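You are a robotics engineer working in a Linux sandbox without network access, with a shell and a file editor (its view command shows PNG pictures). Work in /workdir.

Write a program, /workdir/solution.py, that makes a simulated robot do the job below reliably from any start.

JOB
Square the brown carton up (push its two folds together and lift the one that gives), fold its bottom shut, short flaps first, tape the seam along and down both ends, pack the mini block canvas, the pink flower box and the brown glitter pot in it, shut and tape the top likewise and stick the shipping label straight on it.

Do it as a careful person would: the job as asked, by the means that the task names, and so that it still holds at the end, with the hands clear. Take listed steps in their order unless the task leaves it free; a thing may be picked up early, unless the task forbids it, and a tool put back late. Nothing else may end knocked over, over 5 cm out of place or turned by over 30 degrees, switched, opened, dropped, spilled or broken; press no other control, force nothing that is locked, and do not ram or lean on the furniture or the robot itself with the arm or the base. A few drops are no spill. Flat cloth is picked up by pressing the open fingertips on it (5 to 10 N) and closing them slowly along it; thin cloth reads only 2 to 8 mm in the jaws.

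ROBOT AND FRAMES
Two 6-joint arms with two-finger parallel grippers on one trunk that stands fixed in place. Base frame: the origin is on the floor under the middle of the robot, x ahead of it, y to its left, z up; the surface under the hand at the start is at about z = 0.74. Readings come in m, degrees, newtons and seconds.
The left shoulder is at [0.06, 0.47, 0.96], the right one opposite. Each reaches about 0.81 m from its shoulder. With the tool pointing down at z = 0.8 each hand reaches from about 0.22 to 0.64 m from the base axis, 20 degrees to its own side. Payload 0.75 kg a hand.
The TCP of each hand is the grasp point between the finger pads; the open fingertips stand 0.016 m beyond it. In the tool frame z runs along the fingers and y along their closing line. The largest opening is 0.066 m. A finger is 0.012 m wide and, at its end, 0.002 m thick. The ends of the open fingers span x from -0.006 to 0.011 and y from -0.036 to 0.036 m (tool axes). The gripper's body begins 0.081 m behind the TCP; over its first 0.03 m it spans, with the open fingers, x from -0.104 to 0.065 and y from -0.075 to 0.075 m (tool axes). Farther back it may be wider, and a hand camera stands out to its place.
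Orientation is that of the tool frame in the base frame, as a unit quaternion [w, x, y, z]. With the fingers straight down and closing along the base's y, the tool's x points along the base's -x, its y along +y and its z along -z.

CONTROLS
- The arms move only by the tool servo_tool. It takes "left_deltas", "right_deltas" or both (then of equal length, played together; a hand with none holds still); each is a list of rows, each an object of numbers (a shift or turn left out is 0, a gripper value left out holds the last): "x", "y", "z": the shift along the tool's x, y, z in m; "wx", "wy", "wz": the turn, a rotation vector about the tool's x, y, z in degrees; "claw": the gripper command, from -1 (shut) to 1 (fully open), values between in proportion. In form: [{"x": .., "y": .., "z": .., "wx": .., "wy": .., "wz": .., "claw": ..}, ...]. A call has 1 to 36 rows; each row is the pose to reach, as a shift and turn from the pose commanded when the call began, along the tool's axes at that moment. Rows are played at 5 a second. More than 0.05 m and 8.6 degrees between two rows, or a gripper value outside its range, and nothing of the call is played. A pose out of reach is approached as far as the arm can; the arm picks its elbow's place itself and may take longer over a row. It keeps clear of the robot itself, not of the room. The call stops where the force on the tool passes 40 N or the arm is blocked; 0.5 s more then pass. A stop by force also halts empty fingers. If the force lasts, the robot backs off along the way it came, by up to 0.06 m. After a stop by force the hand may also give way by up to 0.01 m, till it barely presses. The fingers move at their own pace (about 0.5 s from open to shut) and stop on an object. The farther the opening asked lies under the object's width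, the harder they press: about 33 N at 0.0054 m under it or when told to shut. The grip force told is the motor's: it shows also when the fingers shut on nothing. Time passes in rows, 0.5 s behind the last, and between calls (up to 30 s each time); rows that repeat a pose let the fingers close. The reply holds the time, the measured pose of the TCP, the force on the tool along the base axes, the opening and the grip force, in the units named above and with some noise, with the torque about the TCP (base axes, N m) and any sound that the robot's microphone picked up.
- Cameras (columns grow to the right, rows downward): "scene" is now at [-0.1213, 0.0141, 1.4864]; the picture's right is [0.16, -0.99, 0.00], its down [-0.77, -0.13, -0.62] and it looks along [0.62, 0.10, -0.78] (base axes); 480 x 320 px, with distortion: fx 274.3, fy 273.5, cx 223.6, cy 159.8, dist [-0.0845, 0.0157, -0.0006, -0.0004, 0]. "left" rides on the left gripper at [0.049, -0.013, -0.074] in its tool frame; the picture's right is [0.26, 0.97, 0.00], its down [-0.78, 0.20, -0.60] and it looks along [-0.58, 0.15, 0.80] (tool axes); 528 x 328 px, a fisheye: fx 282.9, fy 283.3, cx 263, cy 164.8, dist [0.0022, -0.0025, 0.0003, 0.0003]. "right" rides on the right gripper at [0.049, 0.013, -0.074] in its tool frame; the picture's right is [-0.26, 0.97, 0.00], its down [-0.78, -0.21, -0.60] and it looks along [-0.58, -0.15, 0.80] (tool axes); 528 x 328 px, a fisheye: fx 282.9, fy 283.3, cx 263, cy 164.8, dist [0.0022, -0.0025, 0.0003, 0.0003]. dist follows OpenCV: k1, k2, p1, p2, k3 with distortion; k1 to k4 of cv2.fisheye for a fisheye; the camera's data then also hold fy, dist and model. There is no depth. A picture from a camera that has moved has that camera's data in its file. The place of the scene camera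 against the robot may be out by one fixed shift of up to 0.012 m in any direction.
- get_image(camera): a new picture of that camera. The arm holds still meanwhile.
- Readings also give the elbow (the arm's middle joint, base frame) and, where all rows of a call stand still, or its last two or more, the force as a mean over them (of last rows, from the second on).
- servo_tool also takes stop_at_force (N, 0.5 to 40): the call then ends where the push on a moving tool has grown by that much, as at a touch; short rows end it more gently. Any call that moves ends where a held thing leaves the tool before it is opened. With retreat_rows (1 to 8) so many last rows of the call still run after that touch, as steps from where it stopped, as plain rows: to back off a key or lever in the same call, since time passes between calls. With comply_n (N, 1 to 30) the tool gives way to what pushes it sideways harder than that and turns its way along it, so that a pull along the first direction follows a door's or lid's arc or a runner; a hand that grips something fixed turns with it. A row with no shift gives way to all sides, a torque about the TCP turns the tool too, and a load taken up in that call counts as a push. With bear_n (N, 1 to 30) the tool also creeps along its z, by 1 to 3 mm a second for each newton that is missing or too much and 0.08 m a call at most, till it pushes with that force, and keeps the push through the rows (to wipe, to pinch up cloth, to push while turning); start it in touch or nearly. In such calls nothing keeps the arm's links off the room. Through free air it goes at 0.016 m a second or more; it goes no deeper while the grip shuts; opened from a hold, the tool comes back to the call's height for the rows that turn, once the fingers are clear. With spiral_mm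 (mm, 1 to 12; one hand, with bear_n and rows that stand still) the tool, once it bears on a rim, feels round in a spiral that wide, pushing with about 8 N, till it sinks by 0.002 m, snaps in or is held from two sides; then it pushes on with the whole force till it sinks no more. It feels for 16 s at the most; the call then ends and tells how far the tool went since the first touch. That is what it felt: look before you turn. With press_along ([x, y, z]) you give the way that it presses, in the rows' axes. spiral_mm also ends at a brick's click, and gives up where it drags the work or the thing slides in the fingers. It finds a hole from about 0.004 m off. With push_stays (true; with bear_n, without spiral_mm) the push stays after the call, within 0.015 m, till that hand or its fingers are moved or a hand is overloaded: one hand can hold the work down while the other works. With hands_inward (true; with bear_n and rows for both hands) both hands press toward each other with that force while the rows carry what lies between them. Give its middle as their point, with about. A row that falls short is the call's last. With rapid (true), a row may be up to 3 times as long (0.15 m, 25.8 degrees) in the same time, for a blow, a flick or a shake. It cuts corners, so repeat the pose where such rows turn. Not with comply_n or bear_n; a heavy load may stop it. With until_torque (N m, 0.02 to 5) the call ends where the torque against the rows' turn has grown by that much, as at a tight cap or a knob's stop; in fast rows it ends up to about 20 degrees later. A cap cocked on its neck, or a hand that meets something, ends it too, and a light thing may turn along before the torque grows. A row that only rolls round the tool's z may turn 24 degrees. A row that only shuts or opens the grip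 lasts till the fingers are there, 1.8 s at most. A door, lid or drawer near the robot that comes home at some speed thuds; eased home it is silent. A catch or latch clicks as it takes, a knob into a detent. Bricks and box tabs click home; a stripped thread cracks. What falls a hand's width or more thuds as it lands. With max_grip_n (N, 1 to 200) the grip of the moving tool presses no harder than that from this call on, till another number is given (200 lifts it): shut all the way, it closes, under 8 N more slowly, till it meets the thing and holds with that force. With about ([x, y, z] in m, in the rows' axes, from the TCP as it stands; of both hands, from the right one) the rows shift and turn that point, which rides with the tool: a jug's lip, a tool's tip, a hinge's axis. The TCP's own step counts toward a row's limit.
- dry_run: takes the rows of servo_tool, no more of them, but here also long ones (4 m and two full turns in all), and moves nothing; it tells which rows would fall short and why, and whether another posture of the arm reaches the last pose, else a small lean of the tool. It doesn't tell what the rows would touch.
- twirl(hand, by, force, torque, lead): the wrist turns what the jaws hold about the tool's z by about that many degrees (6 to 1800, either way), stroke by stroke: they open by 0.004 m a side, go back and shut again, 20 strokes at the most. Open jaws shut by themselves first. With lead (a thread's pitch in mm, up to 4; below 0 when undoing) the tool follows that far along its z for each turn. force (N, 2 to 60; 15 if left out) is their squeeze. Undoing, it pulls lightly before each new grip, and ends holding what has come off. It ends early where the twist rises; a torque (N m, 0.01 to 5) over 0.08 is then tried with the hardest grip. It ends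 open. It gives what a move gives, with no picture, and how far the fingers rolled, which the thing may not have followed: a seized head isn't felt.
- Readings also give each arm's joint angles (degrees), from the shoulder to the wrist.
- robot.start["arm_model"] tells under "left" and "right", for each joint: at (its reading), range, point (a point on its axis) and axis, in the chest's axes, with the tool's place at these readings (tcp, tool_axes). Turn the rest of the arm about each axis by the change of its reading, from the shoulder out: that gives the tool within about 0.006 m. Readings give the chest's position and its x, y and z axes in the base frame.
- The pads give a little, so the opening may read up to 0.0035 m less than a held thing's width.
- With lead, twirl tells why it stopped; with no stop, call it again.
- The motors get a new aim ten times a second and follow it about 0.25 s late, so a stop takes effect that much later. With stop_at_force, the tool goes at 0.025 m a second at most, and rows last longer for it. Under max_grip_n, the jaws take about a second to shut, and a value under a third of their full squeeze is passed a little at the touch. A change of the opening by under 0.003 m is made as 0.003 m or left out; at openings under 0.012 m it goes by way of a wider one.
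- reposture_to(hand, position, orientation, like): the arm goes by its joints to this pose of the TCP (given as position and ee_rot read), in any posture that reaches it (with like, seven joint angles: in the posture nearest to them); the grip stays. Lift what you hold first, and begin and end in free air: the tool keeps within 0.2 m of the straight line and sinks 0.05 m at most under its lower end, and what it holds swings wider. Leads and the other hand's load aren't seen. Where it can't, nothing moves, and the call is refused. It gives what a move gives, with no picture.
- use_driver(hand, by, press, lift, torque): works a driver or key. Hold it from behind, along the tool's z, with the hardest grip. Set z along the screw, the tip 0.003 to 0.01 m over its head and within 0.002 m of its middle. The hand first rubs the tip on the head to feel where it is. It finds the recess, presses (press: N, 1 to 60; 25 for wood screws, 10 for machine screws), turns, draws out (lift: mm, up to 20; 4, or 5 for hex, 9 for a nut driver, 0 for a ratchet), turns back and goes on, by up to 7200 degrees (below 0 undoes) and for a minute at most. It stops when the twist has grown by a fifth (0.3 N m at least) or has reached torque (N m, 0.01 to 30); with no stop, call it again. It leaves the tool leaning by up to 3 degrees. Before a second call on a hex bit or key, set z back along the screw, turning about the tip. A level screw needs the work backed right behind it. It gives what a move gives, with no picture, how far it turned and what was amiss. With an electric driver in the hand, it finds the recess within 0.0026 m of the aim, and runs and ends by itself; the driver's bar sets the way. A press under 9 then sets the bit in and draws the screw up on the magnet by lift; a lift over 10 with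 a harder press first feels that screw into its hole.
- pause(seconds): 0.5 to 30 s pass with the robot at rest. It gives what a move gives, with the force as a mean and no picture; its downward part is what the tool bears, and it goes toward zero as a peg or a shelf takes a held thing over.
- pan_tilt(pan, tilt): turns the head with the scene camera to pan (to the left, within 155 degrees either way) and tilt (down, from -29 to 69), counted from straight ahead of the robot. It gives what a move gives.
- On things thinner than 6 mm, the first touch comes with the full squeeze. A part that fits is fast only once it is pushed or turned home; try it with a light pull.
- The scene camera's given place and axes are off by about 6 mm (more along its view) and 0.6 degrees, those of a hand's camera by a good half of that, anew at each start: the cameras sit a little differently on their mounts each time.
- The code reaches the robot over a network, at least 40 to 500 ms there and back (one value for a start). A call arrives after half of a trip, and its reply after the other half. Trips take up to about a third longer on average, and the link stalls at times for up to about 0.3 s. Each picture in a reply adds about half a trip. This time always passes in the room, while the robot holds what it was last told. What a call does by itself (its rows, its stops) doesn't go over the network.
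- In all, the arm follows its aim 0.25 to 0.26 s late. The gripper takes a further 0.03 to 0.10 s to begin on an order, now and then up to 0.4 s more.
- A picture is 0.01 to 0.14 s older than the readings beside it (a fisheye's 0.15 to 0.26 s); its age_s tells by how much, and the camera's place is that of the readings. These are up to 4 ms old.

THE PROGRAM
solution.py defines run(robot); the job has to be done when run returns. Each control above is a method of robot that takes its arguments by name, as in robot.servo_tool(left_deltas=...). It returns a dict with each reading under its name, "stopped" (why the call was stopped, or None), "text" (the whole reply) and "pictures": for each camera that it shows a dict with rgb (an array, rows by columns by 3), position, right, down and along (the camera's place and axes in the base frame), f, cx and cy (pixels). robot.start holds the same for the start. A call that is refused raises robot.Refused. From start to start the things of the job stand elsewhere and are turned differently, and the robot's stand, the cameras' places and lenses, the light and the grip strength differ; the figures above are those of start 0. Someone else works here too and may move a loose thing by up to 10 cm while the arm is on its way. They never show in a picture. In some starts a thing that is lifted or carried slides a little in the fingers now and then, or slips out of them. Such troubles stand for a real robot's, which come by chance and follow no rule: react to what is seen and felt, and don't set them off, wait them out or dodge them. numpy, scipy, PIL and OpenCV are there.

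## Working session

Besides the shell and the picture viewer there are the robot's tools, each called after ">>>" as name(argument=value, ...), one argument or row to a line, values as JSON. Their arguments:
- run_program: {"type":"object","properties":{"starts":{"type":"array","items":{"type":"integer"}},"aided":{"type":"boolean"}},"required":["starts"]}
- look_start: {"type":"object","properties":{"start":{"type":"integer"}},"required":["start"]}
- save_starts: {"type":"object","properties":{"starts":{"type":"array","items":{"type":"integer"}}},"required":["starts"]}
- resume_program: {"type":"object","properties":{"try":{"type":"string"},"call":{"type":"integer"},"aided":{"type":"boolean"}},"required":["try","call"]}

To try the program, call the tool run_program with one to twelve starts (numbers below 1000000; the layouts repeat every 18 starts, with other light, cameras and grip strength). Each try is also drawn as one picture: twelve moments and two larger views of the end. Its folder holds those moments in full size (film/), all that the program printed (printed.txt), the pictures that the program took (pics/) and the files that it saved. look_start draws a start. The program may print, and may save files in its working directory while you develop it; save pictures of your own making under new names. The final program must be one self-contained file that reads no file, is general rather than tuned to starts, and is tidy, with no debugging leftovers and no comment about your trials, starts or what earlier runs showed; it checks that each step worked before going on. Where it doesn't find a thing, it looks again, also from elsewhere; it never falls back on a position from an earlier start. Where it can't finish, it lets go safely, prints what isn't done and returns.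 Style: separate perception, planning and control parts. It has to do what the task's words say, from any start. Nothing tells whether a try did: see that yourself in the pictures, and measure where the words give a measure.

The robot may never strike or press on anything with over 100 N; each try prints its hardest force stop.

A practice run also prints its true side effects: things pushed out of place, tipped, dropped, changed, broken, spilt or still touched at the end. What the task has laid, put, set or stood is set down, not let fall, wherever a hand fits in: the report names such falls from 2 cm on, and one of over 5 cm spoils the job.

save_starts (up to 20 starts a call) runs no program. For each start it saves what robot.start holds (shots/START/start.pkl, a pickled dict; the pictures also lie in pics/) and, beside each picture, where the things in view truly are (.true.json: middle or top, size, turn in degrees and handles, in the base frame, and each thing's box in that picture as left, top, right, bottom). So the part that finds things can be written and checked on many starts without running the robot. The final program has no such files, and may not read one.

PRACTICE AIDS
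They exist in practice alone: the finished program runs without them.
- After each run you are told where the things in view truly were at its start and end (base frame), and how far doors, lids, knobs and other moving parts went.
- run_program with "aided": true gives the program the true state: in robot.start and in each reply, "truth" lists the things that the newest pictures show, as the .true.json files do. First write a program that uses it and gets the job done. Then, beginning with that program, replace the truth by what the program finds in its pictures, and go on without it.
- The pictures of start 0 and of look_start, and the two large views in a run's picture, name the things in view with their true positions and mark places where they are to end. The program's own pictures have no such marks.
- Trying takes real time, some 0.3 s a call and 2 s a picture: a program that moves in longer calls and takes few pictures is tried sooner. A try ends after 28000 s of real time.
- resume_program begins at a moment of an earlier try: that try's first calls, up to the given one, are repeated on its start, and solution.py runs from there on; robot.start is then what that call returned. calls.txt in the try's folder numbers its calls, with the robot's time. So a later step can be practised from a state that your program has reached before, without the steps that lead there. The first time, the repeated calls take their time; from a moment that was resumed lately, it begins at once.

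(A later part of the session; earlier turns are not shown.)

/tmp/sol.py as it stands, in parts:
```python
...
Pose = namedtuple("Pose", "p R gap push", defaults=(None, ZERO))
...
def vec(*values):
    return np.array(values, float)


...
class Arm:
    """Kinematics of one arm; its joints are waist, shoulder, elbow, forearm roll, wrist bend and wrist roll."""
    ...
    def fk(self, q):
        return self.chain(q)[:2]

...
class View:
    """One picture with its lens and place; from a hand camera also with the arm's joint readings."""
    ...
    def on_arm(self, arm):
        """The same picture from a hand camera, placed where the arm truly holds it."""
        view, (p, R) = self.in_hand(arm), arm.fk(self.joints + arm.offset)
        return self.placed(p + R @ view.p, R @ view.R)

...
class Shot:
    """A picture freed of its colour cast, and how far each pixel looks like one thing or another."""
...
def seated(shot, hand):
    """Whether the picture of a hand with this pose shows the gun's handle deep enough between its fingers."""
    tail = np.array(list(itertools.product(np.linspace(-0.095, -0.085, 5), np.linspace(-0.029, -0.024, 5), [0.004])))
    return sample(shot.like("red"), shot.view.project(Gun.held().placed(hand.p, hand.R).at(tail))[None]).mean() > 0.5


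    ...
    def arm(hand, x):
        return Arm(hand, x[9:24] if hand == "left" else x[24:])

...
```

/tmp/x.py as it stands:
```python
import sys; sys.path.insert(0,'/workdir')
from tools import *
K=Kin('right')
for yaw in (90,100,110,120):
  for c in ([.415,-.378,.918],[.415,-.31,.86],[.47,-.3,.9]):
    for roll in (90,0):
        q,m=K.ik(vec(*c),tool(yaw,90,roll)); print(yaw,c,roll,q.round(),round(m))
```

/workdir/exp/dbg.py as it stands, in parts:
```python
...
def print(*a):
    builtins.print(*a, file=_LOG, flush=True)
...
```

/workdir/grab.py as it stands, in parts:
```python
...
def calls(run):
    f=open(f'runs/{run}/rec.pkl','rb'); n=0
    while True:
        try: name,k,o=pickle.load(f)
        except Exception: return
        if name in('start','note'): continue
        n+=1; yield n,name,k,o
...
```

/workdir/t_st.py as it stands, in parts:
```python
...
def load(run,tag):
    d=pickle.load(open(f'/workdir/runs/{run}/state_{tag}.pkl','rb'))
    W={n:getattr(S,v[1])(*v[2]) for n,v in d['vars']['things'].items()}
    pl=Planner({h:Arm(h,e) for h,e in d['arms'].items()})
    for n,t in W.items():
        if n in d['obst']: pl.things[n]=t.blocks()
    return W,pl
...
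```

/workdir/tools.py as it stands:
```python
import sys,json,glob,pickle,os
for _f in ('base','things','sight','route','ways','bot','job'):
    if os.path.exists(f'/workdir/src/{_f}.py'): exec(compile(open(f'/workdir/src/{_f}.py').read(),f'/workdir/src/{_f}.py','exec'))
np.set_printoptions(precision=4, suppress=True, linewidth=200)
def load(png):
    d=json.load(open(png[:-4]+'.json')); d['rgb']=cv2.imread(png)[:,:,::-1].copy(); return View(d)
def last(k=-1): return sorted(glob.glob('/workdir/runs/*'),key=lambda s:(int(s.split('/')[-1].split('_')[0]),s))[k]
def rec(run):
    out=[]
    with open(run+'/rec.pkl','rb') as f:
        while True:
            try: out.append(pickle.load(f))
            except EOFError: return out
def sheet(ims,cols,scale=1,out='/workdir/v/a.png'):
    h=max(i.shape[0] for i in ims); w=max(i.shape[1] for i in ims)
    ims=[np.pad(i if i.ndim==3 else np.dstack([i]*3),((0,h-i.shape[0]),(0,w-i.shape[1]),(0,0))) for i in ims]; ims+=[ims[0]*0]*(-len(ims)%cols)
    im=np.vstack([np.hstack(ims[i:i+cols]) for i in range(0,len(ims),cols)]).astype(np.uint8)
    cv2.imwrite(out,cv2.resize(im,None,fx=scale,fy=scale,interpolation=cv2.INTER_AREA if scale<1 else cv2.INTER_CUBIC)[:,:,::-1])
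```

```bash
cd /workdir && cat src/bot.py
```

```text
# ======================================================================================
# Control
# ======================================================================================

# Stops that a move may go on after: words in their reason, and how often.
SPRINGING, STRAINING = ("left the tool", 12), ("passed its limit|blocked", 2)


class Bot:
    """Moves the hands through true poses in the base frame, making up for the give, sag and friction of the joints."""
    GIVE = vec(0.8, 0.29, 0.3, 1.0, 1.3, 5.4)  # degrees for each N m
    SAG = vec(0, 0.156, 0.12, 0.6, 0.45, 0)
    FRICTION = vec(0.17, 0.08, 0.33, 0.15, 0.17, 0.12)  # degrees
    LOADED_FRICTION = vec(0, 0.1, 0, 0, 0, 0)
    LEAD = 5.8  # degrees that a command may lie beyond its joint, well short of where the arm counts as blocked

    def __init__(self, robot):
        self.robot = robot
        self.now = dict(robot.start)
        self.plain = {hand: Arm(hand) for hand in HANDS}  # the arms as the robot takes them to be
        self.arms = dict(self.plain)
        self.heard = ""
        self.command, self.goal, self.slide, self.push, self.burden = {}, {}, {}, {}, {}
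        for hand in HANDS:
            self.bear(hand)
            self.resync(hand)

    def bear(self, hand, weight=0.0, centre=ZERO, contact=ZERO):
        """Tells what the hand holds: its weight, its centre and the point that pushes (tool axes)."""
        self.burden[hand] = weight, centre, contact

    def readings(self, hand):
        """The joint readings, made finer by the reading of the tool's pose."""
        near = vec(*self.now[hand + "_joint angles"])[[0, 1, 3, 4, 5, 6]]
        w, x, y, z = self.now[hand + "_ee_rot"]
        q = self.plain[hand].ik(vec(*self.now[hand + "_position"]), Rotation.from_quat([x, y, z, w]).as_matrix(), near)
        return q if np.abs(q - near).max() < 0.5 else near

    def where(self, hand):
        return Pose(*self.arms[hand].fk(self.readings(hand) + self.arms[hand].offset))

    def posture(self, hand):
        """The true joint angles that the arm aims at."""
        return self.goal[hand] + self.arms[hand].offset

    def aim(self, hand):
        return Pose(*self.arms[hand].fk(self.posture(hand)), None, self.push[hand])

    def gap(self, hand):
        return self.now[hand + "_finger_gap"]

    def listen(self):
        """What was heard since the last time of asking."""
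        heard, self.heard = self.heard, ""
        return heard

    def resync(self, hand):
        """Works out the commanded joint angles from the readings and the load on the motors."""
        arm, q = self.arms[hand], self.readings(hand)
        _, _, points, axes = arm.chain(q)
        load = np.r_[np.cross(axes, points[3] - points)[:3] @ self.now[hand + "_ft_force"],
                     axes[3:] @ self.now[hand + "_ft_torque"]]
        self.command[hand] = q - self.GIVE * load - self.SAG * arm.weight(q)
        self.goal[hand], self.slide[hand], self.push[hand] = q, np.zeros(6), ZERO

    def commands(self, hand, rows):
        """For each row: the joint command, its goal, the way that the joints slide and the push."""
        arm, last, slide, out = self.arms[hand], self.goal[hand], self.slide[hand], []
        held, centre, contact = self.burden[hand]
        for q, _, push in rows:
            q = q - arm.offset
            p, R, points, axes = arm.chain(q)
            effort = np.cross(axes, p + R @ contact - points) @ push
            effort *= self.LEAD / max(self.LEAD, np.abs(self.GIVE * effort).max())
            effort += np.cross(axes, p + R @ centre - points) @ Z * held
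            weight = arm.weight(q)
            slide, last = np.clip(slide + (q - last) / 0.2, -1, 1), q
            friction = slide * (self.FRICTION + self.LOADED_FRICTION * abs(weight))
            out.append((q - self.SAG * weight + self.GIVE * effort + friction, q, slide, push))
        return out

    def call(self, name, **arguments):
        try:
            reply = getattr(self.robot, name)(**arguments)
        except self.robot.Refused as refusal:
            raise Trouble(f"the robot refused {name}: {refusal}") from refusal
        self.heard += "".join(line for line in reply["text"].splitlines() if line.startswith("heard"))
        self.now.update(reply)

    def picture(self, camera):
        self.call("get_image", camera=camera)
        return View(self.now["pictures"][camera], self.readings(camera) if camera in HANDS else None)

    @staticmethod
    def delta(origin, pose, gap):
        values = np.r_[origin[1].T @ (pose[0] - origin[0]), np.degrees(rotvec(origin[1].T @ pose[1]))]
        row = dict(zip(("x", "y", "z", "wx", "wy", "wz"), map(float, values)))
        return row if gap is None else dict(row, claw=float(np.clip(2 * gap / OPEN - 1, -1, 1)))

    def play(self, rows, despite=("", 0), **options):
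        """rows: for each hand a list of (true joint angles, gap, push). Returns why it stopped, or None."""
        commands = {hand: self.commands(hand, r) for hand, r in rows.items()}
        poses = {hand: [self.plain[hand].fk(c[0]) for c in commands[hand]] for hand in rows}
        total, i, escapes = max(map(len, rows.values())), 0, 0
        while i < total:
            origin = {hand: self.plain[hand].fk(self.command[hand]) for hand in rows}
            deltas, served, j = {hand: [] for hand in rows}, [], i
            while j < total and len(served) < 30:
                if j > i and any(angle_between(origin[hand][1], poses[hand][j][1]) > 115 for hand in rows):
                    break
                legs = {hand: (poses[hand][j - 1] if j > i else origin[hand], poses[hand][j]) for hand in rows}
                n = max(pieces(a, b, 0.049, 8.4) for a, b in legs.values())
                for hand, (a, b) in legs.items():
                    deltas[hand] += [self.delta(origin[hand], between(a, b, (k + 1) / n), rows[hand][j][1]) for k in range(n)]
                served += [j] * n
                j += 1
            self.call("servo_tool", **{hand + "_deltas": d for hand, d in deltas.items()}, **options)
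            why = self.now["stopped"] or ("a row fell short" if "out of reach" in self.now["text"] else None)
            if why:
                self.restart(rows)
                escape = re.search(rf"row (\d+).*({despite[0]})", why)
                if not escape or escapes == despite[1]:
                    return why
                i, escapes = min(served[int(escape[1]) - 1] + 1, total - 1), escapes + 1
                continue
            for hand in rows:
                self.command[hand], self.goal[hand], self.slide[hand], self.push[hand] = commands[hand][j - 1]
            i = j
        return None

    def restart(self, moving):
        """A stop makes both arms go slack; one that was only pressing on something presses again."""
        pressing = {hand: [(self.posture(hand), None, self.push[hand])] * 3 for hand in HANDS
                    if hand not in moving and self.push[hand].any()}
        for hand in HANDS if self.now["stopped"] else moving:
            self.resync(hand)
        if pressing:
            self.play(pressing)

    def move(self, step=0.027, turn=6.0, hold=0, despite=("", 0), **ways):
        """ways: for each hand a pose or a list of poses, joined by straight lines; the hands keep in step."""
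        ways = {hand: [self.aim(hand)] + (way if isinstance(way, list) else [way]) for hand, way in ways.items()}
        rows = {hand: [] for hand in ways}
        last = {hand: self.posture(hand) for hand in ways}
        for k in range(1, max(map(len, ways.values()))):
            n = max(max(pieces(w[k - 1], w[k], step, turn), math.ceil(np.linalg.norm(w[k].push - w[k - 1].push) / 3))
                    for w in ways.values())
            t, dt = 0.0, 1 / n
            while t < 1 - 1e-6:
                u = min(t + dt, 1.0)
                q = {hand: self.arms[hand].ik(*between(w[k - 1], w[k], u), last[hand]) for hand, w in ways.items()}
                if max(np.abs(q[hand] - last[hand]).max() for hand in ways) > 10 and dt > 0.1 / n:
                    dt /= 2
                    continue
                for hand, w in ways.items():
                    if self.arms[hand].margin(q[hand]) < min(-2, self.arms[hand].margin(last[hand]) - 0.1):
                        raise Trouble(f"the {hand} hand does not reach {np.round(w[k].p, 2)}")
                    rows[hand].append((q[hand], w[k].gap, w[k - 1].push * (1 - u) + w[k].push * u))
                last, t, dt = q, u, min(2 * dt, 1 / n)
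        return self.play({hand: r + r[-1:] * hold for hand, r in rows.items()}, despite)

    def shift(self, hand, *offsets, **pace):
        return self.move(**{hand: [shifted(self.aim(hand), by) for by in offsets]}, **pace)

    def grip(self, hand, gap, rows=3, force=200):
        return self.play({hand: [(self.posture(hand), gap, self.push[hand])] * rows}, STRAINING, max_grip_n=force)

    def travel(self, hand, stops, gap, pace=1.0, hold=2):
        """Goes by the joints through the given postures."""
        stops = [self.posture(hand)] + list(stops)
        rows = []
        for start, end in zip(stops, stops[1:]):
            line = joint_line(start, end)
            poses = [self.arms[hand].fk(q) for q in line]
            cost = [max(0.01, np.linalg.norm(b[0] - a[0]) / 0.04, np.abs(dq).max() / 8, angle_between(a[1], b[1]) / 7.5)
                    for a, b, dq in zip(poses, poses[1:], np.diff(line, axis=0))]
            spent = np.r_[0, np.cumsum(cost)] / pace
            for mark in np.linspace(0, spent[-1], math.ceil(spent[-1]) + 1)[1:]:
                rows.append((vec(*(np.interp(mark, spent, angles) for angles in line.T)), gap, ZERO))
        why = self.play({hand: rows + rows[-1:] * hold})
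        miss = self.readings(hand) - self.goal[hand]
        if not why and np.abs(miss).max() < 3:  # in free air a miss shows that the command is not quite the one reckoned
            self.command[hand] = self.command[hand] + 0.3 * miss
        return why

    def swing_to(self, hand, q):
        """Has the robot itself take the arm to a posture, for where rows cannot lead it."""
        read = q - self.arms[hand].offset
        p, R = self.plain[hand].fk(read)
        x, y, z, w = Rotation.from_matrix(R).as_quat()
        self.call("reposture_to", hand=hand, position=p.tolist(), orientation=[w, x, y, z],
                  like=np.insert(read, 2, 0).tolist())
        self.resync(hand)
```

```bash
cd /workdir && cat src/route.py; cat grab.py | head -30
```

```text
# ======================================================================================
# Planning: reach, clearance and routes
# ======================================================================================

PALM = np.vstack([Block.spanning(low, high).points(0.026) for low, high in (
    ((-0.023, -0.075, -0.10), (0.023, 0.075, -0.075)),  # rail
    ((0.038, -0.025, -0.095), (0.063, 0.025, -0.072)),  # camera
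    ((-0.12, -0.026, -0.14), (-0.065, 0.026, -0.095)),  # bracket
    ((-0.04, -0.026, -0.2), (0.02, 0.026, -0.125)))])  # body
FINGER = np.array([(0.0065, 0.001, 0.015), (-0.003, 0.001, 0.015), (0.002, 0.008, 0.0), (0.002, 0.014, -0.018),
                   (0.014, 0.004, -0.018), (-0.015, 0.004, -0.018), (0, 0.023, -0.04), (0.03, 0.01, -0.055),
                   (-0.031, 0.01, -0.058), (0, 0.038, -0.057)])
HOME = {"left": Pose(vec(0.30, 0.30, 1.0), tool(-25, 20)), "right": Pose(vec(0.32, -0.50, 1.02), tool(0, 20))}

# The joint angles along a way, how far they stay inside their ranges (degrees) and how far the arm stays off things (m).
Track = namedtuple("Track", "joints margin clearance")

# A plan is a list of legs: for each hand that moves its poses, which the hands pass in step; and how fast.
Leg = namedtuple("Leg", "ways pace")


def leg(left=None, right=None, **pace):
    return Leg({hand: way if isinstance(way, list) else [way] for hand, way in zip(HANDS, (left, right)) if way}, pace)


def both(way_of, **pace):
    return leg(way_of("left"), way_of("right"), **pace)


def joined(plan):
    ways = {hand: [pose for part in plan for pose in part.ways.get(hand, [])] for hand in HANDS}
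    return {hand: poses for hand, poses in ways.items() if poses}


def looking(hand, eye, target, roll=0.0):
    """The pose in which the hand's camera is at eye and has the target just beyond the fingertips."""
    d = unit(target - eye)
    sight = unit(vec(-0.42, 0.14 * SIDE[hand], 0.9))
    R = tool(bearing(d), math.degrees(math.acos(-d[2])), roll) @ rot(np.cross(sight, Z), math.degrees(math.acos(sight[2])))
    return tip_at(eye, R, (0.049, -0.013 * SIDE[hand], -0.074), OPEN)


def joint_line(start, end, count=41):
    """A line between two postures on which the forearm rolls only while the wrist is bent."""
    t = np.linspace(0, 1, count)
    line = start + (end - start) * t[:, None]
    if np.abs(line[:, 4]).max() < 20 and abs(end[3] - start[3]) > 10:
        line[:, 4] += np.copysign(25, line[count // 2, 4]) * np.sin(np.pi * t)
    rolled = np.cumsum(np.clip(np.abs(line[:, 4]) - 6, 0.01, 20) * (t > 0))
    lag = (rolled / rolled[-1] - t) * (end[3] - start[3])
    line[:, 3] += lag
    line[:, 5] = np.clip(line[:, 5] - lag, -172, 172)
    line[[0, -1]] = start, end
    return line


class Planner:
    """Knows what stands where, and judges ways for the hands by their reach and their clearance."""

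    def __init__(self, arms):
        self.arms = arms
        self.load = {hand: np.zeros((0, 3)) for hand in HANDS}
        self.things = {"table": [Block.spanning((0, -2, 0), (2, 2, TABLE))],
                       "platform": [Block.spanning((-1, -2, 0), (0.2, 2, 0.83))]}

    def blocks(self, ignore=()):
        return [block for name, blocks in self.things.items() if name not in ignore for block in blocks]

    def room(self, points, ignore=()):
        return min(block.distance(points).min() for block in self.blocks(ignore))

    def body(self, hand, q, gap):
        """Points of the hand, its load and the arm, and how thick they are there."""
        p, R, joints, _ = self.arms[hand].chain(q)
        finger = FINGER + Y * gap / 2
        points = p + np.vstack([PALM, finger, finger * (1, -1, 1), self.load[hand]]) @ R.T
        links = np.vstack([np.linspace(joints[3], joints[2], 8), np.linspace(joints[2], joints[1], 8)[1:5]])
        return np.vstack([points, links]), np.r_[np.zeros(len(points)), np.full(len(links), 0.035)]

    def clearance(self, hand, line, gaps, ignore=(), other=None):
        """How near the arm comes to things, and to the other arm if its body is given, along a line of postures."""
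        bodies = [self.body(hand, q, gap) for q, gap in zip(line, np.broadcast_to(gaps, len(line)))]
        points, thick = np.vstack([b[0] for b in bodies]), np.concatenate([b[1] for b in bodies])
        least = min((block.distance(points) - thick).min() for block in self.blocks(ignore))
        if other is not None:
            least = min(least, (cdist(points, other[0]) - thick[:, None] - other[1]).min() - 0.012)
        return least

    def track(self, hand, poses, now=None, ignore=None):
        """The better posture for passing through the poses; things are minded, but for the ignored, if any are named."""
        arm, tracks = self.arms[hand], []
        gap, places, gaps = OPEN, [], []
        for a, b in zip(poses[:1] + poses, poses):
            gap, n = gap if b.gap is None else b.gap, pieces(a, b, 0.02, 5)
            places += [between(a, b, (k + 1) / n) for k in range(n)]
            gaps += [gap] * n
        first = arm.ik(*places[0])
        for q in (first, arm.flipped(first)):
            line, margin = [], 1e3
            for place in places:
                last, q = q, arm.ik(*place, q)
                margin = min(margin, arm.margin(q), 45 - np.abs(q - last).max())
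                line.append(q)
            tracks.append(Track(line, margin, 1.0))
        best = max(tracks, key=lambda t: min(t.margin, 12) - 0.03 * abs(t.joints[0][3])
                   - (0 if now is None else 0.01 * np.abs(t.joints[0] - now).max()))
        if ignore is None or best.margin < 0:
            return best
        return best._replace(clearance=self.clearance(hand, best.joints, gaps, ignore))

    def worth(self, plan, ignore=(), floor=-np.inf):
        """1 for a plan with room to spare; below 0 for one that is out of reach or runs into something."""
        value = 1.0
        for hand, poses in joined(plan).items():
            track = self.track(hand, poses, ignore=ignore)
            value = min(value, (track.margin - 2) / 10, (track.margin - 2) / 3, track.clearance / 0.012)
            if value <= floor:
                break
        return value

    def best(self, options, make, ignore=()):
        """Of the options (cost, arguments for make), the one whose plan is worth most: its worth and its arguments."""
        chosen, top = None, -np.inf
        for cost, *arguments in sorted(options, key=lambda option: option[0]):
            if 1 - cost <= top + 0.05:
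                break
            value = self.worth(make(*arguments), ignore, top + cost)
            if value - cost > top:
                chosen, top = (value, arguments), value - cost
        return chosen

    def route(self, hand, start, end, gap, other):
        """Postures to pass on the way between two others, so as to keep off things and off the other arm."""
        arm = self.arms[hand]

        def beside(q):
            p, R = arm.fk(q)
            near = [arm.ik(p + by, R, q) for by in (Z * 0.07, Z * 0.04 - R[:, 2] * 0.08, Z * 0.15, Z * 0.12 - R[:, 2] * 0.12)]
            return [[]] + [[v] for v in near if arm.margin(v) > 3 and np.abs(v - q).max() < 70]

        def leg(a, b):
            key = a.tobytes() + b.tobytes()
            if key not in known:
                known[key] = self.clearance(hand, joint_line(a, b, 21), gap, other=other)
            return known[key]

        known, chosen, top = {}, None, -np.inf
        home = arm.ik(*HOME[hand][:2])
        high = arm.ik(HOME[hand].p + Z * 0.12, HOME[hand].R)
        wanted = min(0.025, self.clearance(hand, [start, end], gap, other=other) - 0.002)
        for middle, first, last in itertools.product(([], [home], [high]), beside(start), beside(end)):
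            stops = [start] + first + middle + last + [end]
            least = np.inf
            for a, b in zip(stops, stops[1:]):
                least = min(least, leg(a, b))
                if least <= top:
                    break
            if least > top:
                chosen, top = stops[1:], least
            if top >= wanted:
                break
        return chosen
"""grab.py scale cols x0 y0 x1 y1 RUN:n[,n..] ... -> v/a.png from the pictures in rec.pkl"""
import pickle,sys,numpy as np,cv2
def calls(run):
    f=open(f'runs/{run}/rec.pkl','rb'); n=0
    while True:
        try: name,k,o=pickle.load(f)
        except Exception: return
        if name in('start','note'): continue
        n+=1; yield n,name,k,o
if __name__=='__main__':
    sc,cols=float(sys.argv[1]),int(sys.argv[2]); x0,y0,x1,y1=map(int,sys.argv[3:7]); ims=[]
    for a in sys.argv[7:]:
        run,ns=a.split(':'); want=[range(int(v.split('-')[0]),int(v.split('-')[-1])+1) for v in ns.split(',')]
        for n,name,k,o in calls(run):
            if name=='get_image' and any(n in w for w in want):
                im=np.array(o['pictures'][k['camera']]['rgb'])
                im=cv2.resize(im[y0:y1,x0:x1] if k['camera']=='scene' else im,(int((x1-x0)*sc),int((y1-y0)*sc)),interpolation=cv2.INTER_CUBIC)
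                ims.append(cv2.putText(im.copy(),f'{run[:3]}/{run[9:]} {n}',(2,12),0,.4,(255,255,0),1))
    ims+=[ims[0]*0]*(-len(ims)%cols)
    cv2.imwrite('v/a.png',np.vstack([np.hstack(ims[i:i+cols]) for i in range(0,len(ims),cols)])[...,::-1])
```

```bash
cd /workdir && python3 - <<'E'
from grab import calls
for n,name,k,o in calls('123_start144'):
    if 232<n<324 and name=='get_image' and k['camera']=='right': print(n,end=' ')
    if n in (391,392):
        print(n,len(k['right_deltas']),o['stopped'],o['right_joint angles']); print(o['text'][:600])
E
cat dev/dbg.py | head -120
```

```text
233 240 251 258 269 276 287 294 315 322 import pickle, builtins, time, traceback, base64, zlib
np.set_printoptions(precision=3, suppress=True, linewidth=220)
_LOG = open("log.txt", "w")
def log(*a):
    builtins.print(*a, file=_LOG, flush=True)
class Rec:
    """wraps the robot, records all replies"""
    def __init__(self, robot):
        self.r = robot; self.start = robot.start; self.Refused = robot.Refused
        self.f = open("rec.pkl", "wb"); self.n = 0; self.T = {t['name']: t for t in robot.start.get('truth') or []}; self.last={}
        pickle.dump(("start", {}, robot.start), self.f)
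    def __getattr__(self, name):
        fn = getattr(self.r, name)
        def call(**k):
            out = fn(**k); self.n += 1
            if name=='get_image': self.last={t['name']: t for t in out.get('truth') or []}
            self.T.update({t['name']: t for t in out.get('truth') or []})
            o = dict(out)
            if name != 'get_image': o.pop('pictures', None)
            pickle.dump((name, {a: v for a, v in k.items() if 'deltas' not in a}, o), self.f); self.f.flush()
            if out.get('stopped') or 'out of reach' in out['text']: log('   !! call', self.n, 'STOP', (out.get('stopped') or 'short')[:110])
            return out
        return call
    def note(self, *a):
        pickle.dump(("note", {}, a), self.f); self.f.flush()
def st(b, tag="", hands=HANDS):
    s = f"   [{tag}] t={b.now['time']:.0f} n={b.robot.n}"
    for h in hands:
        p, R = b.where(h)[:2]; a = b.aim(h)
        s += f" | {h[0]} {p} e{np.round((p-a[0])*1000)} r{angle_between(R,a[1]):.1f} F{np.round(b.now[h+'_ft_force'])} g{b.gap(h)}"
    log(s, b.heard)
LOCAL={'':(0,-.08175,0),' back wall':(0,.08175,0),' left wall':(.11175,0,0),' right wall':(-.11175,0,0)}
PIV={}
for e,u in (('bottom',-1),('top',1)):
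    PIV.update({f' front {e} flap':(0,-.08175,u*.0555),f' back {e} flap':(0,.08175,u*.0555),f' left {e} flap':(.11175,0,u*.052),f' right {e} flap':(-.11175,0,u*.052)})
def truebox(T):
    A,B=[],[]; s=''
    for n,t in sorted(T.items()):
        k=n.replace('brown carton','')
        if k in LOCAL: A.append(LOCAL[k]); B.append(t['centre'])
        if k in PIV and 'pivot' in t: A.append(PIV[k]); B.append(t['pivot'])
        if 'now' in t and abs(t['now'])>6: s+=f" {''.join(w[0] if w!='bottom' else 'B' for w in k.split())}={t['now']:.0f}"
    if len(A)<3: return None,None,s
    A,B=np.array(A),np.array(B)
    M=Rotation.align_vectors(B-B.mean(0),A-A.mean(0))[0].as_matrix()
    return B.mean(0)-M@A.mean(0),M,s
def against(T,name,a):
    t=T.get({GUN:'red tape gun',LEAFLET:'carton leaflet'}.get(name,name)); s=''
    if isinstance(a,Carton):
        c,M,s=truebox(T)
        if c is None: return s
        yaw=bearing(M[:,0]); s=f' tilt{angle_between(rot(Z,wrap(a.yaw-yaw))@M,a.axes):.0f}'+s
    elif not t: return ''
    elif isinstance(a,Flat): c,yaw=np.array(t['centre'])+.08*heading(t['yaw']),t['yaw']+180; c[2]=TABLE
    else:
        c,yaw=np.array(t['centre']),t['yaw']+(0 if name==GUN else 90)
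        if name in ITEMS: c[2]=t['foot_top_z'][0]
        if name==LEAFLET: c=at_height(c-heading(yaw)*.0965,TABLE)
    return f" err{np.round((a.p-c)*1000)} {0 if getattr(a,'round',0) else wrap(a.yaw-yaw,180):.0f}"+s
_locate=locate
def locate(shot,thing,*a,**k):
    out=_locate(shot,thing,*a,**k); locate.last=(thing,out,shot.view.fisheye); return out
_best_hug=best_hug
def best_hug(pl,c,up,site):
    t0=time.time(); v,a=_best_hug(pl,c,up,site); log('   hug',up,f'suit{suitability(pl,a[0],site):.1f}',round(v,2),a[0].p[:2],round(a[0].yaw),a[1:],f'{time.time()-t0:.0f}s'); return v,a
_taped=taped
def taped(*a):
    v=_taped(*a); log('   tape',np.round(v*100).astype(int)); return v
_area=area_inside
def area_inside(sh,c,col):
    log('   inside',{k:round(_area(sh,c,k)*1e4) for k in('teal','pink','orange')}); return _area(sh,c,col)
_off=off_seam
def off_seam(*a):
    off_seam.last=_off(*a); return off_seam.last
class Dev(Job):
    loud=False; probe=False
    def spot(self,name,shot,*a,**k):
        out=super().spot(name,shot,*a,**k); old,(t,sc),fe=locate.last; self.bot.robot.note('spot',name,type(old).__name__,tuple(old),tuple(t),sc)
        log(f"   see n={self.bot.robot.n} {name[-6:]}{'*' if fe else ''} {t.p[:2]} {t.yaw:.0f} s{sc:.2f}"+against(self.bot.robot.last,name,t)+('' if out else ' MISS'))
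        return out
    def true_held(self):
        P=self.bot.where('right'); g=self.bot.robot.last.get('red tape gun')
        if not g: return None
        c=P.R.T@(g['centre']-P.p); d=P.R.T@(np.array(g['centre'])-g['handles'][0])
        return Gun(c,tool(0,math.degrees(math.atan2(d[2],-d[0]))).T)
    def look_at_gun(self,*a):
        ok=super().look_at_gun(); a=self.true_held()
        if a: self.bot.robot.note('held',tuple(a),tuple(self.bot.where('right'))[:2])
        log('   gun slip',np.round(self.slip*(1000,1,1)),round(self.drift*1000),a and f"true lean {math.degrees(math.atan2(a.R[2,0],-a.R[0,0]))-35:.0f} {np.round((a.R.T@a.p+Gun.GRIP)*1000)}"); return ok
    def sure(self,*a):
        v=super().sure(*a); log(f'   sure {v:.2f}',truebox(self.bot.robot.last)[2]); return v
    def recognise(self,*c):
        super().recognise(*c); t=self.carton; log(f"   recognised n={self.bot.robot.n} {getattr(t,'up','flat')} {t.p[:2]} {t.yaw:.0f} a{getattr(t,'angle',0):.0f}"+against(self.bot.robot.last,CARTON,t))
    def recover(self):
        import sys; e=sys.exc_info()[1]; isinstance(e,Trouble) or log(traceback.format_exc()); log(f'TROUBLE n={self.bot.robot.n} t={self.bot.now["time"]:.0f}',e); print('trouble:',str(e)[:60]); super().recover(); log(f'   recovered n={self.bot.robot.n}')
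    def roll(self,places,*a):
        h=super().roll(places,*a); P=self.bot.where('right'); c=self.carton; r=P.p+P.R@Gun.held(*self.slip,self.pry).at(Gun.ROLLER)-c.at(0,0,LID); e=places[-1]
        log('   roll',np.round(e,3),'->',np.round(vec(r@c.along,r@np.cross(c.along,Z),r[2])*1000),np.round(self.bot.now['right_ft_force']),f"g{self.bot.gap('right')*1e4-218:.0f}p{self.pry:.0f}"*int(e[0]>.12),h.replace('heard: ',' '))
        if self.bot.robot.T:
            if e[1:4]==(-.018,77,6) or (len(e)>3 and e[3]==-5 and (len(places)>1 or e[1]==-.052)) or 'snap' in h: tp(self)
        self.e=e
        return h
    def steer(self):
        d=self.drift; super().steer(); self.bot.robot.note('seam',self.e,tuple(self.carton),self.slip,self.drift,self.pry)
        log(f"   roll steer -> [n{off_seam.last*1e3:.0f} d{self.drift*1e3:.0f}] []")
        if self.bot.robot.T: tp(self)
    def feel_table(self,h,p):
        v=super().feel_table(h,p); log('   lift',h,round(v*1000,1)); return v
    def follow(self,plan,**k):
        for i,l in enumerate(plan):
            super().follow([l],**k)
            if self.loud: st(self.bot,f'leg{i}',list(l.ways))
    def choose(self,options,make,ignore=()):
        options=list(options)
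        t0=time.time(); v,a=self.planner.best(options,make,ignore); log('   choose',round(v,2),[x.p[:2].tolist()+[round(x.yaw)] if hasattr(x,'yaw') else x for x in a],f'{time.time()-t0:.0f}s')
        return super().choose([(0,*a)],make,ignore)
    def make_room(self):
        if BLOB and getattr(self,'roomy',0): return
        super().make_room(); self.roomy=1; self.save('open')
    def peek(self,tag='',cam='scene'):Traceback (most recent call last):
  File "<stdin>", line 5, in <module>
KeyError: 'right_deltas'
```

```bash
cd /workdir && sed -n 121,175p dev/dbg.py | cut -c1-260; cat dev/x.py; python3 grab.py 1 2 0 0 528 328 123_start144:240,322 123_start45:240-260 >/dev/null; python3 - <<'E'
from grab import calls
for n,name,k,o in calls('123_start144'):
    if n in (391,392):
        print(n,o['stopped'],o['right_joint angles']); print(o['text'][:400])
E
```

```text
        self.bot.picture(cam); c,M,s=truebox(self.bot.robot.last); log('   peek',tag,c,s)
    def save(self,tag):
        d={k:v for k,v in vars(self).items() if k not in('bot','planner') and not callable(v)}
        def enc(v): return {k:enc(x) for k,x in v.items()} if isinstance(v,dict) else [enc(x) for x in v] if isinstance(v,list) else ('@',type(v).__name__,tuple(v)) if hasattr(v,'_fields') else v
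        pickle.dump(dict(n=self.bot.robot.n+BASE,vars=enc(d),obst=list(self.planner.things),arms={h:np.r_[a.offset,a.shoulder-Arm(h).shoulder,a.mount] for h,a in self.bot.arms.items()}),open(f'state_{tag}.pkl','wb'))
    def restore(self,blob):
        S=pickle.loads(zlib.decompress(base64.b64decode(blob)))
        def dec(v): return {k:dec(x) for k,x in v.items()} if isinstance(v,dict) else [dec(x) for x in v] if isinstance(v,list) else globals()[v[1]](*v[2]) if isinstance(v,tuple) and v and isinstance(v[0],str) and v[0]=='@' else v
        vars(self).update(dec(S['vars'])); self.bot.arms.update({h:Arm(h,e) for h,e in S['arms'].items()})
        for n,t in self.things.items():
            if n in S['obst']: self.note(n,t)
    def do(self,*names):
        for n in names:
            n,*arg=n.split(':'); tag=n+''.join('_'+a.split()[-1] for a in arg); tag+='2'*(tag in self.save.__func__.__dict__); self.save.__func__.__dict__[tag]=1
            self.save(tag); log(f"== {tag} t={self.bot.now['time']:.0f} n={self.bot.robot.n}")
            try: self.attempt(getattr(self,n),*arg)
            except Trouble as e: log('GAVE UP',e); print('GAVE UP',n); return
            except Exception: log(traceback.format_exc()); print('CRASH',n); return
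        self.save('end'); log(f"== end t={self.bot.now['time']:.0f} n={self.bot.robot.n}")
BASE=0; BLOB=None
def start(robot):
    j=Dev(Rec(robot))
    if BLOB: j.restore(BLOB)
    return j
ALL=['look_round','square','turn_up:bottom','fold_short_flaps','fold_long_flaps','tape','turn_up:top']+['pack:'+n for n in ITEMS]+['fold_short_flaps','fold_long_flaps','tape','take_label','stick_label']
def tp(j,tag=''):
    j.bot.picture('scene'); T=j.bot.robot.T; c,M,s=truebox(j.bot.robot.last); g=T['red tape gun']; P=j.bot.where('right')
    G=Gun.held(*j.slip,j.pry).placed(P.p,P.R); d=np.array(g['centre'])-g['handles'][0]; d0=G.R@vec(.087,.0184,0)
    R=rot(unit(np.cross(d0,d)),math.degrees(math.acos(min(1,unit(d0)@unit(d)))))@G.R
    r=np.array(g['centre'])+R@Gun.ROLLER-c; a=M[:,0]
    j.bot.robot.note('tp',c,M,r)
    log('   TP',tag,'box',np.round(c*1000),f'yaw{bearing(a):.1f} up{np.round(M[:2,2]*57)} roller',np.round(vec(r@a,r@np.cross(a,Z),r[2]-LID)*1000),f'tilt{math.degrees(math.asin(-R[2,0])):.0f} |d|{np.linalg.norm(d)*1000:.0f}',' '.join(w for w in s.split() if 't
def sq(j,tag=''):
    j.bot.picture('scene'); T=j.bot.robot.last; w=T.get('brown carton back wall'); r=T.get('brown carton'); o=''
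    for h in HANDS:
        o+=f" | {h[0]} e{np.round((j.bot.where(h).p-j.bot.aim(h).p)*1000)}"
    log('  SQ',tag,'a',w and round(180-w['now']),r and np.round(np.array(r['centre'])*1000),r and r['yaw'],o)
def slow(j,plan,every=2,tag=''):
    for k,l in enumerate(plan):
        n=max(map(len,l.ways.values()))
        for i in range(0,n,every):
            Job.follow(j,[Leg({h:P[i:i+every] for h,P in l.ways.items()},dict(l.pace,hold=0))],despite=SPRINGING); j.bot.picture('scene'); c,M,s=truebox(j.bot.robot.last)
            log(f'  {tag}{k}.{i}',None if c is None else f'{np.round(c*1000)} y{bearing(M[:,0]):.0f} up{np.round(M[:2,2]*57)}',s,*[f"|{h[0]} e{np.round((j.bot.where(h).p-j.bot.aim(h).p)*1000)}" for h in l.ways])
TRIES=4
def run(robot):
    j=start(robot); j.do(*ALL)
391 None [-0.4, -30.9, 0.0, 129.8, 173.2, -59.8, -176.4]
time: 684.3
left_position: [0.2962, 0.2959, 1.0038]
left_ee_rot: [0.154, 0.176, 0.969, -0.078]
left_ft_force: [6.6, -4.0, 3.2]
left_ft_torque: [0.1, 0.34, 0.01]
left_finger_gap: 0.0
left_finger_force: 24.1
left_joint angles: [36.2, -23.9, 0.0, 126.8, 0.4, 57.3, 15.4]
left_elbow: [0.0061, 0.51, 1.2581]
right_position: [0.3263, -0.4923, 1.017]
right_ee_rot: [0.187, 0.015, 0.981, -0.05]
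right_ft_forc
392 None [-13.6, -30.8, 0.0, 128.6, 171.6, -5.4, -175.8]
time: 687.0
left_position: [0.2962, 0.2959, 1.0038]
left_ee_rot: [0.154, 0.176, 0.969, -0.078]
left_ft_force: [7.2, -4.7, 2.6]
left_ft_torque: [0.11, 0.3, 0.02]
left_finger_gap: 0.0
left_finger_force: 24.3
left_joint angles: [36.2, -23.9, 0.0, 126.8, 0.4, 57.3, 15.4]
left_elbow: [0.0061, 0.51, 1.2581]
right_position: [0.4377, -0.5639, 1.1619]
right_ee_rot: [0.614, 0.069, 0.78, -0.101]
right_ft_for
```

View /workdir/v/a.png

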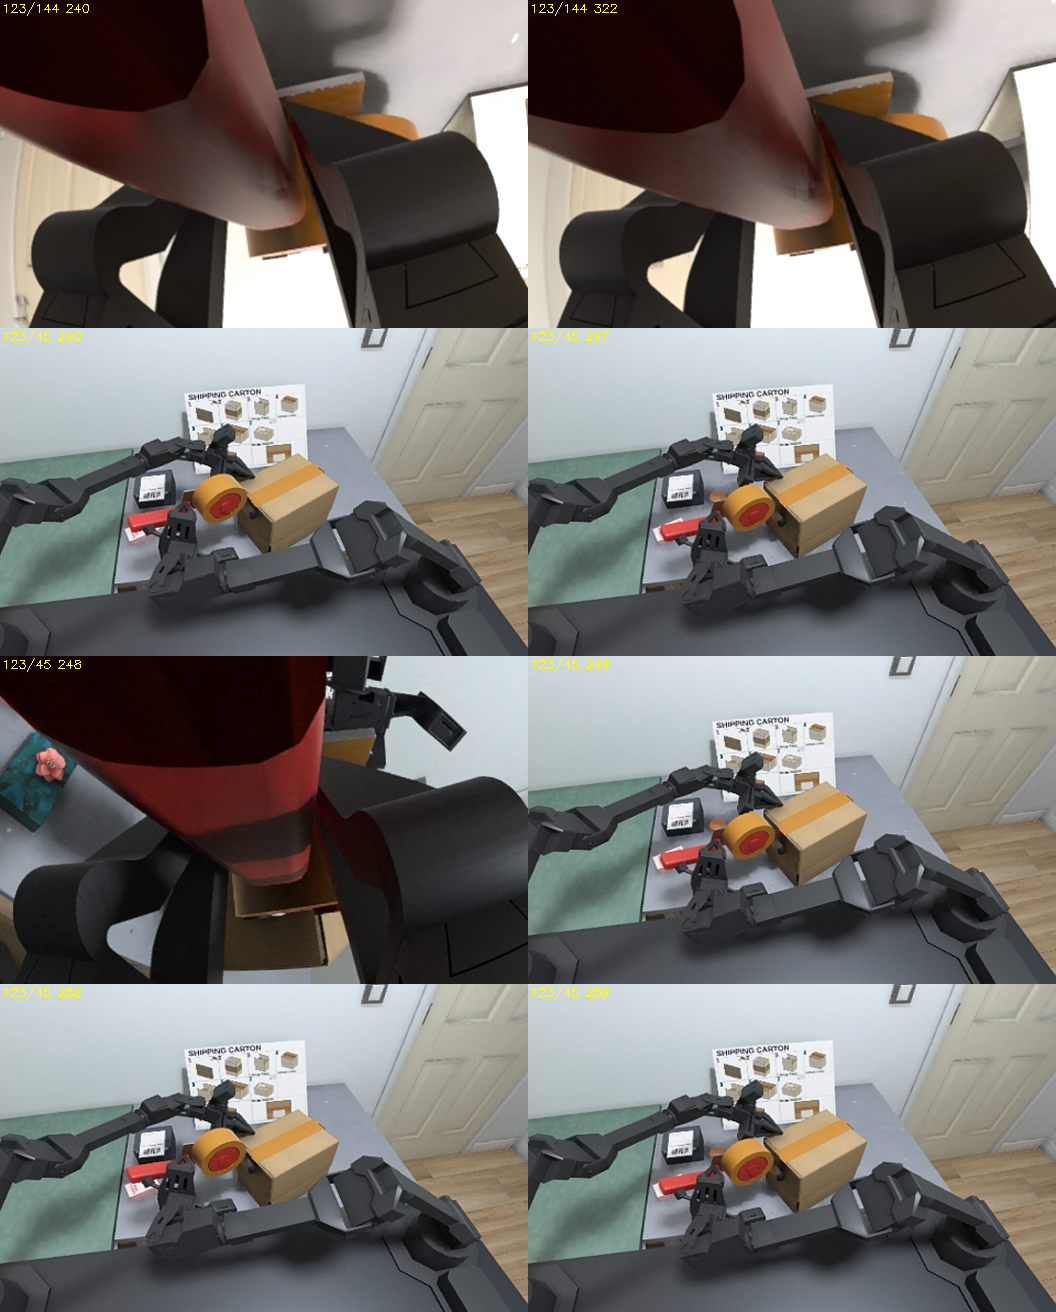

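```bash
cd /workdir && sed -n 1,112p src/sight.py; cat t_st.py
```

```text
# ======================================================================================
# Perception
# ======================================================================================

def ramp(values, low, high):
    return np.clip((values - low) / (high - low), 0, 1)


def sample(image, uv, outside=None):
    border = dict(borderMode=cv2.BORDER_REPLICATE) if outside is None else dict(borderValue=outside)
    return cv2.remap(image, uv[..., 0].astype(np.float32), uv[..., 1].astype(np.float32), cv2.INTER_LINEAR, **border)


def filled(likeness, reach):
    """A likeness with the dents and holes of its patches filled, as far as they lie near the patches."""
    mask = (likeness > 0.5).astype(np.uint8)
    near = cv2.dilate(mask, np.ones((reach, reach), np.uint8))
    for contour in cv2.findContours(mask, cv2.RETR_EXTERNAL, cv2.CHAIN_APPROX_SIMPLE)[0]:
        cv2.fillConvexPoly(mask, cv2.convexHull(contour), 1)
    return np.maximum(likeness, cv2.erode(mask, np.ones((3, 3), np.uint8)) * near)


def level_grid(centre, half, cell):
    """Points of a level square; rows run along x and columns along y."""
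    steps = np.arange(-round(half / cell), round(half / cell) + 1) * cell
    return centre + steps[:, None, None] * X + steps[None, :, None] * Y


def table_colour(views):
    """The colour that a camera gives to the grey table."""
    ground = level_grid(vec(0.48, -0.17, TABLE), 0.36, 0.005)[36:-36]
    logs = np.log(np.vstack([sample(v.rgb, v.project(ground), 0).reshape(-1, 3) for v in views]) + 1.0)
    logs = logs[(logs.min(1) > np.percentile(logs[logs > 0], 90) - 1.2) & (logs.max(1) < math.log(245))]
    warmth = logs[:, 0] - logs[:, 2]
    counts, edges = np.histogram(warmth, 40, (-0.8, 1.2))
    counts = np.convolve(counts, [1, 2, 1], "same")
    peaks = [k for k in range(1, 39) if counts[k] >= max(counts[k - 1], counts[k + 1], 0.3 * counts.max())]
    return np.exp(np.median(logs[np.abs(warmth - edges[peaks[0]] - 0.025) < 0.1], axis=0))


class Shot:
    """A picture freed of its colour cast, and how far each pixel looks like one thing or another."""

    GREY = 140.0

    def __init__(self, view, table, arms=()):
        """arms: points of the robot that may hide things, and how thick it is there."""
        self.view = view
        self.rgb = cv2.GaussianBlur(view.rgb.astype(np.float32), (0, 0), 0.6) * (self.GREY / table).astype(np.float32)
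        logs = np.log(self.rgb + 6)
        self.clipped = ramp(view.rgb.astype(np.float32), 240, 252)
        self.light = logs.mean(2) - math.log(self.GREY + 6)
        self.light += self.clipped.min(2) * np.maximum(0.4 - self.light, 0)
        self.warmth = logs[..., 0] - logs[..., 2]
        self.redness = logs[..., 0] - logs[..., 1]
        black = (self.rgb.max(2) < 78) & (np.abs(self.warmth) < 0.38) & (np.abs(self.redness) < 0.22)
        size = 9 if view.fisheye else 3
        black = cv2.morphologyEx(black.astype(np.uint8), cv2.MORPH_OPEN, np.ones((size, size), np.uint8))
        self.known = 1 - cv2.dilate(black, np.ones((3, 3), np.uint8)).astype(np.float32)
        self.behind_arms = np.zeros_like(black)
        for points, thick in arms:
            depths = (points - view.p) @ view.R[:, 2]
            for uv, radius in zip(view.project(points), view.f[0] * (thick + 0.02) / np.maximum(depths, 0.1)):
                cv2.circle(self.behind_arms, np.clip(uv, -1e4, 1e4).round().astype(int).tolist(), round(radius), 1, -1)

    def like(self, colour):
        """How far each pixel has a colour, from 0 to 1."""
        light, warmth, redness = self.light, self.warmth, self.redness
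        if colour == "card":
            return ramp(warmth, 0.25, 0.45) * ramp(redness, 0.6, 0.45)
        if colour == "teal":
            teal, flower = ramp(warmth, -0.08, -0.22) * ramp(redness, -0.05, -0.2), ramp(redness - 0.6 * warmth, 0.02, 0.08)
            return np.maximum(filled(teal, 61 if self.view.fisheye else 21), 0.5 * flower)
        if colour == "pink":
            pink = ramp(redness - 0.4 * warmth, 0.01, 0.05) * ramp(warmth, 0.55, 0.4) * ramp(warmth, -0.05, 0.03)
            return np.maximum(pink, ramp(light, 0.2, 0.35) * (1.0 if self.view.fisheye else 0.5))
        if colour == "orange":
            reddish = np.maximum(ramp(redness - 0.35 * warmth, 0.04, 0.1), self.clipped[..., 0] * ramp(redness, 0.22, 0.27))
            return reddish * ramp(warmth, 0.45, 0.65) * ramp(redness, 0.7, 0.55)
        if colour == "red":
            return ramp(redness - 0.5 * warmth, 0.1, 0.3) * ramp(redness, 0.3, 0.5)
        if colour == "board":
            return cv2.morphologyEx(ramp(light, 0.15, 0.3), cv2.MORPH_CLOSE, np.ones((21, 21), np.uint8))
        return ramp(light, -0.5, 0.3) if self.view.fisheye else ramp(light, 0.1, 0.35)

    def masked(self, colour):
        """The same shot with nothing taken as seen round the arms, except for a colour; and deep shadows as seen."""
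        shot = copy.copy(self)
        if colour in ("card", "teal") and self.behind_arms.any():
            shot.known = np.maximum(self.known, 1 - cv2.dilate(self.behind_arms, np.ones((15, 15), np.uint8)))
        shot.known = shot.known * np.maximum(1 - self.behind_arms, self.like(colour) > 0.5)
        return shot

    def lit(self):
        """The same shot with no colour in its dark parts, such as the wooden floor under the table."""
        shot = copy.copy(self)
        shot.warmth = self.warmth * ramp(self.light, -1.0, -0.6)
        return shot

    def without(self, things):
        """The same shot with nothing taken as seen where these things are."""
        shot = copy.copy(self)
        hidden = silhouette(self.view, [solid for thing in things for solid in thing.solids()])
        shot.known = self.known * (1 - cv2.dilate(hidden, np.ones((5, 5), np.uint8)))
        return shot

    def unmasked(self):
        """The same shot with its black parts, mostly the robot's own, taken as seen."""
        shot = copy.copy(self)
        shot.known = np.ones_like(self.known)
        return shot

import pickle,os,sys
os.system('cd /workdir; cat src/base.py src/things.py src/sight.py src/route.py src/ways.py src/bot.py src/job.py > /tmp/sol.py'); sys.path.insert(0,'/tmp')
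from sol import *
import sol as S
np.set_printoptions(precision=3,suppress=True,linewidth=200)
def load(run,tag):
    d=pickle.load(open(f'/workdir/runs/{run}/state_{tag}.pkl','rb'))
    W={n:getattr(S,v[1])(*v[2]) for n,v in d['vars']['things'].items()}
    pl=Planner({h:Arm(h,e) for h,e in d['arms'].items()})
    for n,t in W.items():
        if n in d['obst']: pl.things[n]=t.blocks()
    return W,pl
def why(pl,plan,ignore=(),hands=HANDS):
    o=''
    for h,P in joined(plan).items():
        if h not in hands: continue
        t=pl.track(h,P); J=np.array(t.joints); a=pl.arms[h]
        m=np.minimum(J-a.offset-a.LOW,a.HIGH-J+a.offset); i,k=np.unravel_index(m.argmin(),m.shape)
        c={n:[pl.clearance(h,[q],P[0].gap or .02,[m for m in pl.things if m!=n]) for q in J] for n in pl.things if n not in ignore}; n=min(c,key=lambda n:min(c[n]))
        o+=f' | {h[0]} m{t.margin:.0f} j{k}={J[i,k]:.0f}@{i/len(J):.2f} c{min(c[n])*1000:.0f} {n[-6:]}@{np.argmin(c[n])/len(J):.2f}'
    return o
```

```bash
cd /workdir && ls runs | wc -l; ls -la runs/*/rec.pkl | awk '{print $9}' | tr '\n' ' ' | sed 's/runs\///g; s/\/rec.pkl//g' | tail -c 900; echo; cat > t_seat.py <<'E'
from t_st import *
from grab import calls
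import glob
def pics(run):
    d=pickle.load(open(f'runs/{run}/state_square.pkl','rb')); arm=Arm('right',d['arms']['right']); now={}
    for n,name,k,o in calls(run):
        now.update(o)
        if name=='get_image' and k['camera']=='right' and 0.012<now['right_finger_gap']<0.03 and now['right_finger_force']>12:
            q=vec(*now['right_joint angles'])[[0,1,3,4,5,6]]
            yield n,Shot(View(o['pictures']['right'],q).on_arm(arm),d['vars']['table']['right']),Pose(*arm.fk(q+arm.offset))
if __name__=='__main__':
    out={}
    for run in sys.argv[1:]:
        for n,sh,P in pics(run):
            out[run,n]=(sh.view.rgb,seated(sh,P))
        print(run,[f'{n}:{v[1]:.1f}' for (r,n),v in out.items() if r==run and v[1]<0.9])
    pickle.dump(out,open('/tmp/seat.pkl','wb'))
E
python3 t_seat.py $(cd runs; ls -d 110_start17 111* 113* 115* 123* | grep -v "115_start24\|115_start33\|115_start45")
```

```text
210
start3 105_start4 106_start4 106_start5 106_start6 106_start7 106_start8 106_start9 107_start10 107_start12 107_start14 107_start4 107_start5 107_start8 108_start11 108_start12 108_start15 108_start16 108_start4 108_start8 109_start1 109_start11 109_start12 109_start15 109_start17 109_start8 110_start12 110_start13 110_start17 110_start8 111_start12 111_start17 111_start22 111_start27 111_start29 111_start8 112_start19 112_start23 112_start26 112_start27 112_start30 112_start35 113_start18 113_start19 113_start20 113_start21 113_start26 113_start35 114_start26 114_start27 114_start35 115_start24 115_start25 115_start28 115_start31 115_start32 115_start33 115_start34 115_start44 115_start45 117_start113 117_start24 117_start27 117_start45 122_start109 122_start113 122_start144 122_start177 122_start24 122_start45 123_start109 123_start113 123_start144 123_start177 123_start24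 123_start45 
110_start17 ['218:0.0', '232:0.0']
111_start12 ['303:0.0', '390:0.0', '477:0.0']
111_start17 ['235:0.0', '323:0.0']
111_start22 ['320:0.0', '407:0.0', '850:0.0']
111_start27 ['248:0.0', '318:0.0', '388:0.0']
111_start29 []
111_start8 ['365:0.0']
113_start18 []
113_start19 []
113_start20 []
113_start21 []
113_start26 ['295:0.0', '398:0.0', '501:0.0', '829:0.0', '841:0.0', '930:0.0']
113_start35 []
115_start25 []
115_start28 []
115_start31 []
115_start32 ['253:0.0', '578:0.0']
115_start34 []
115_start44 []
123_start109 []
123_start113 []
123_start144 ['222:0.0', '240:0.0', '258:0.0', '276:0.0', '294:0.0']
123_start177 []
123_start24 []
123_start45 []
```

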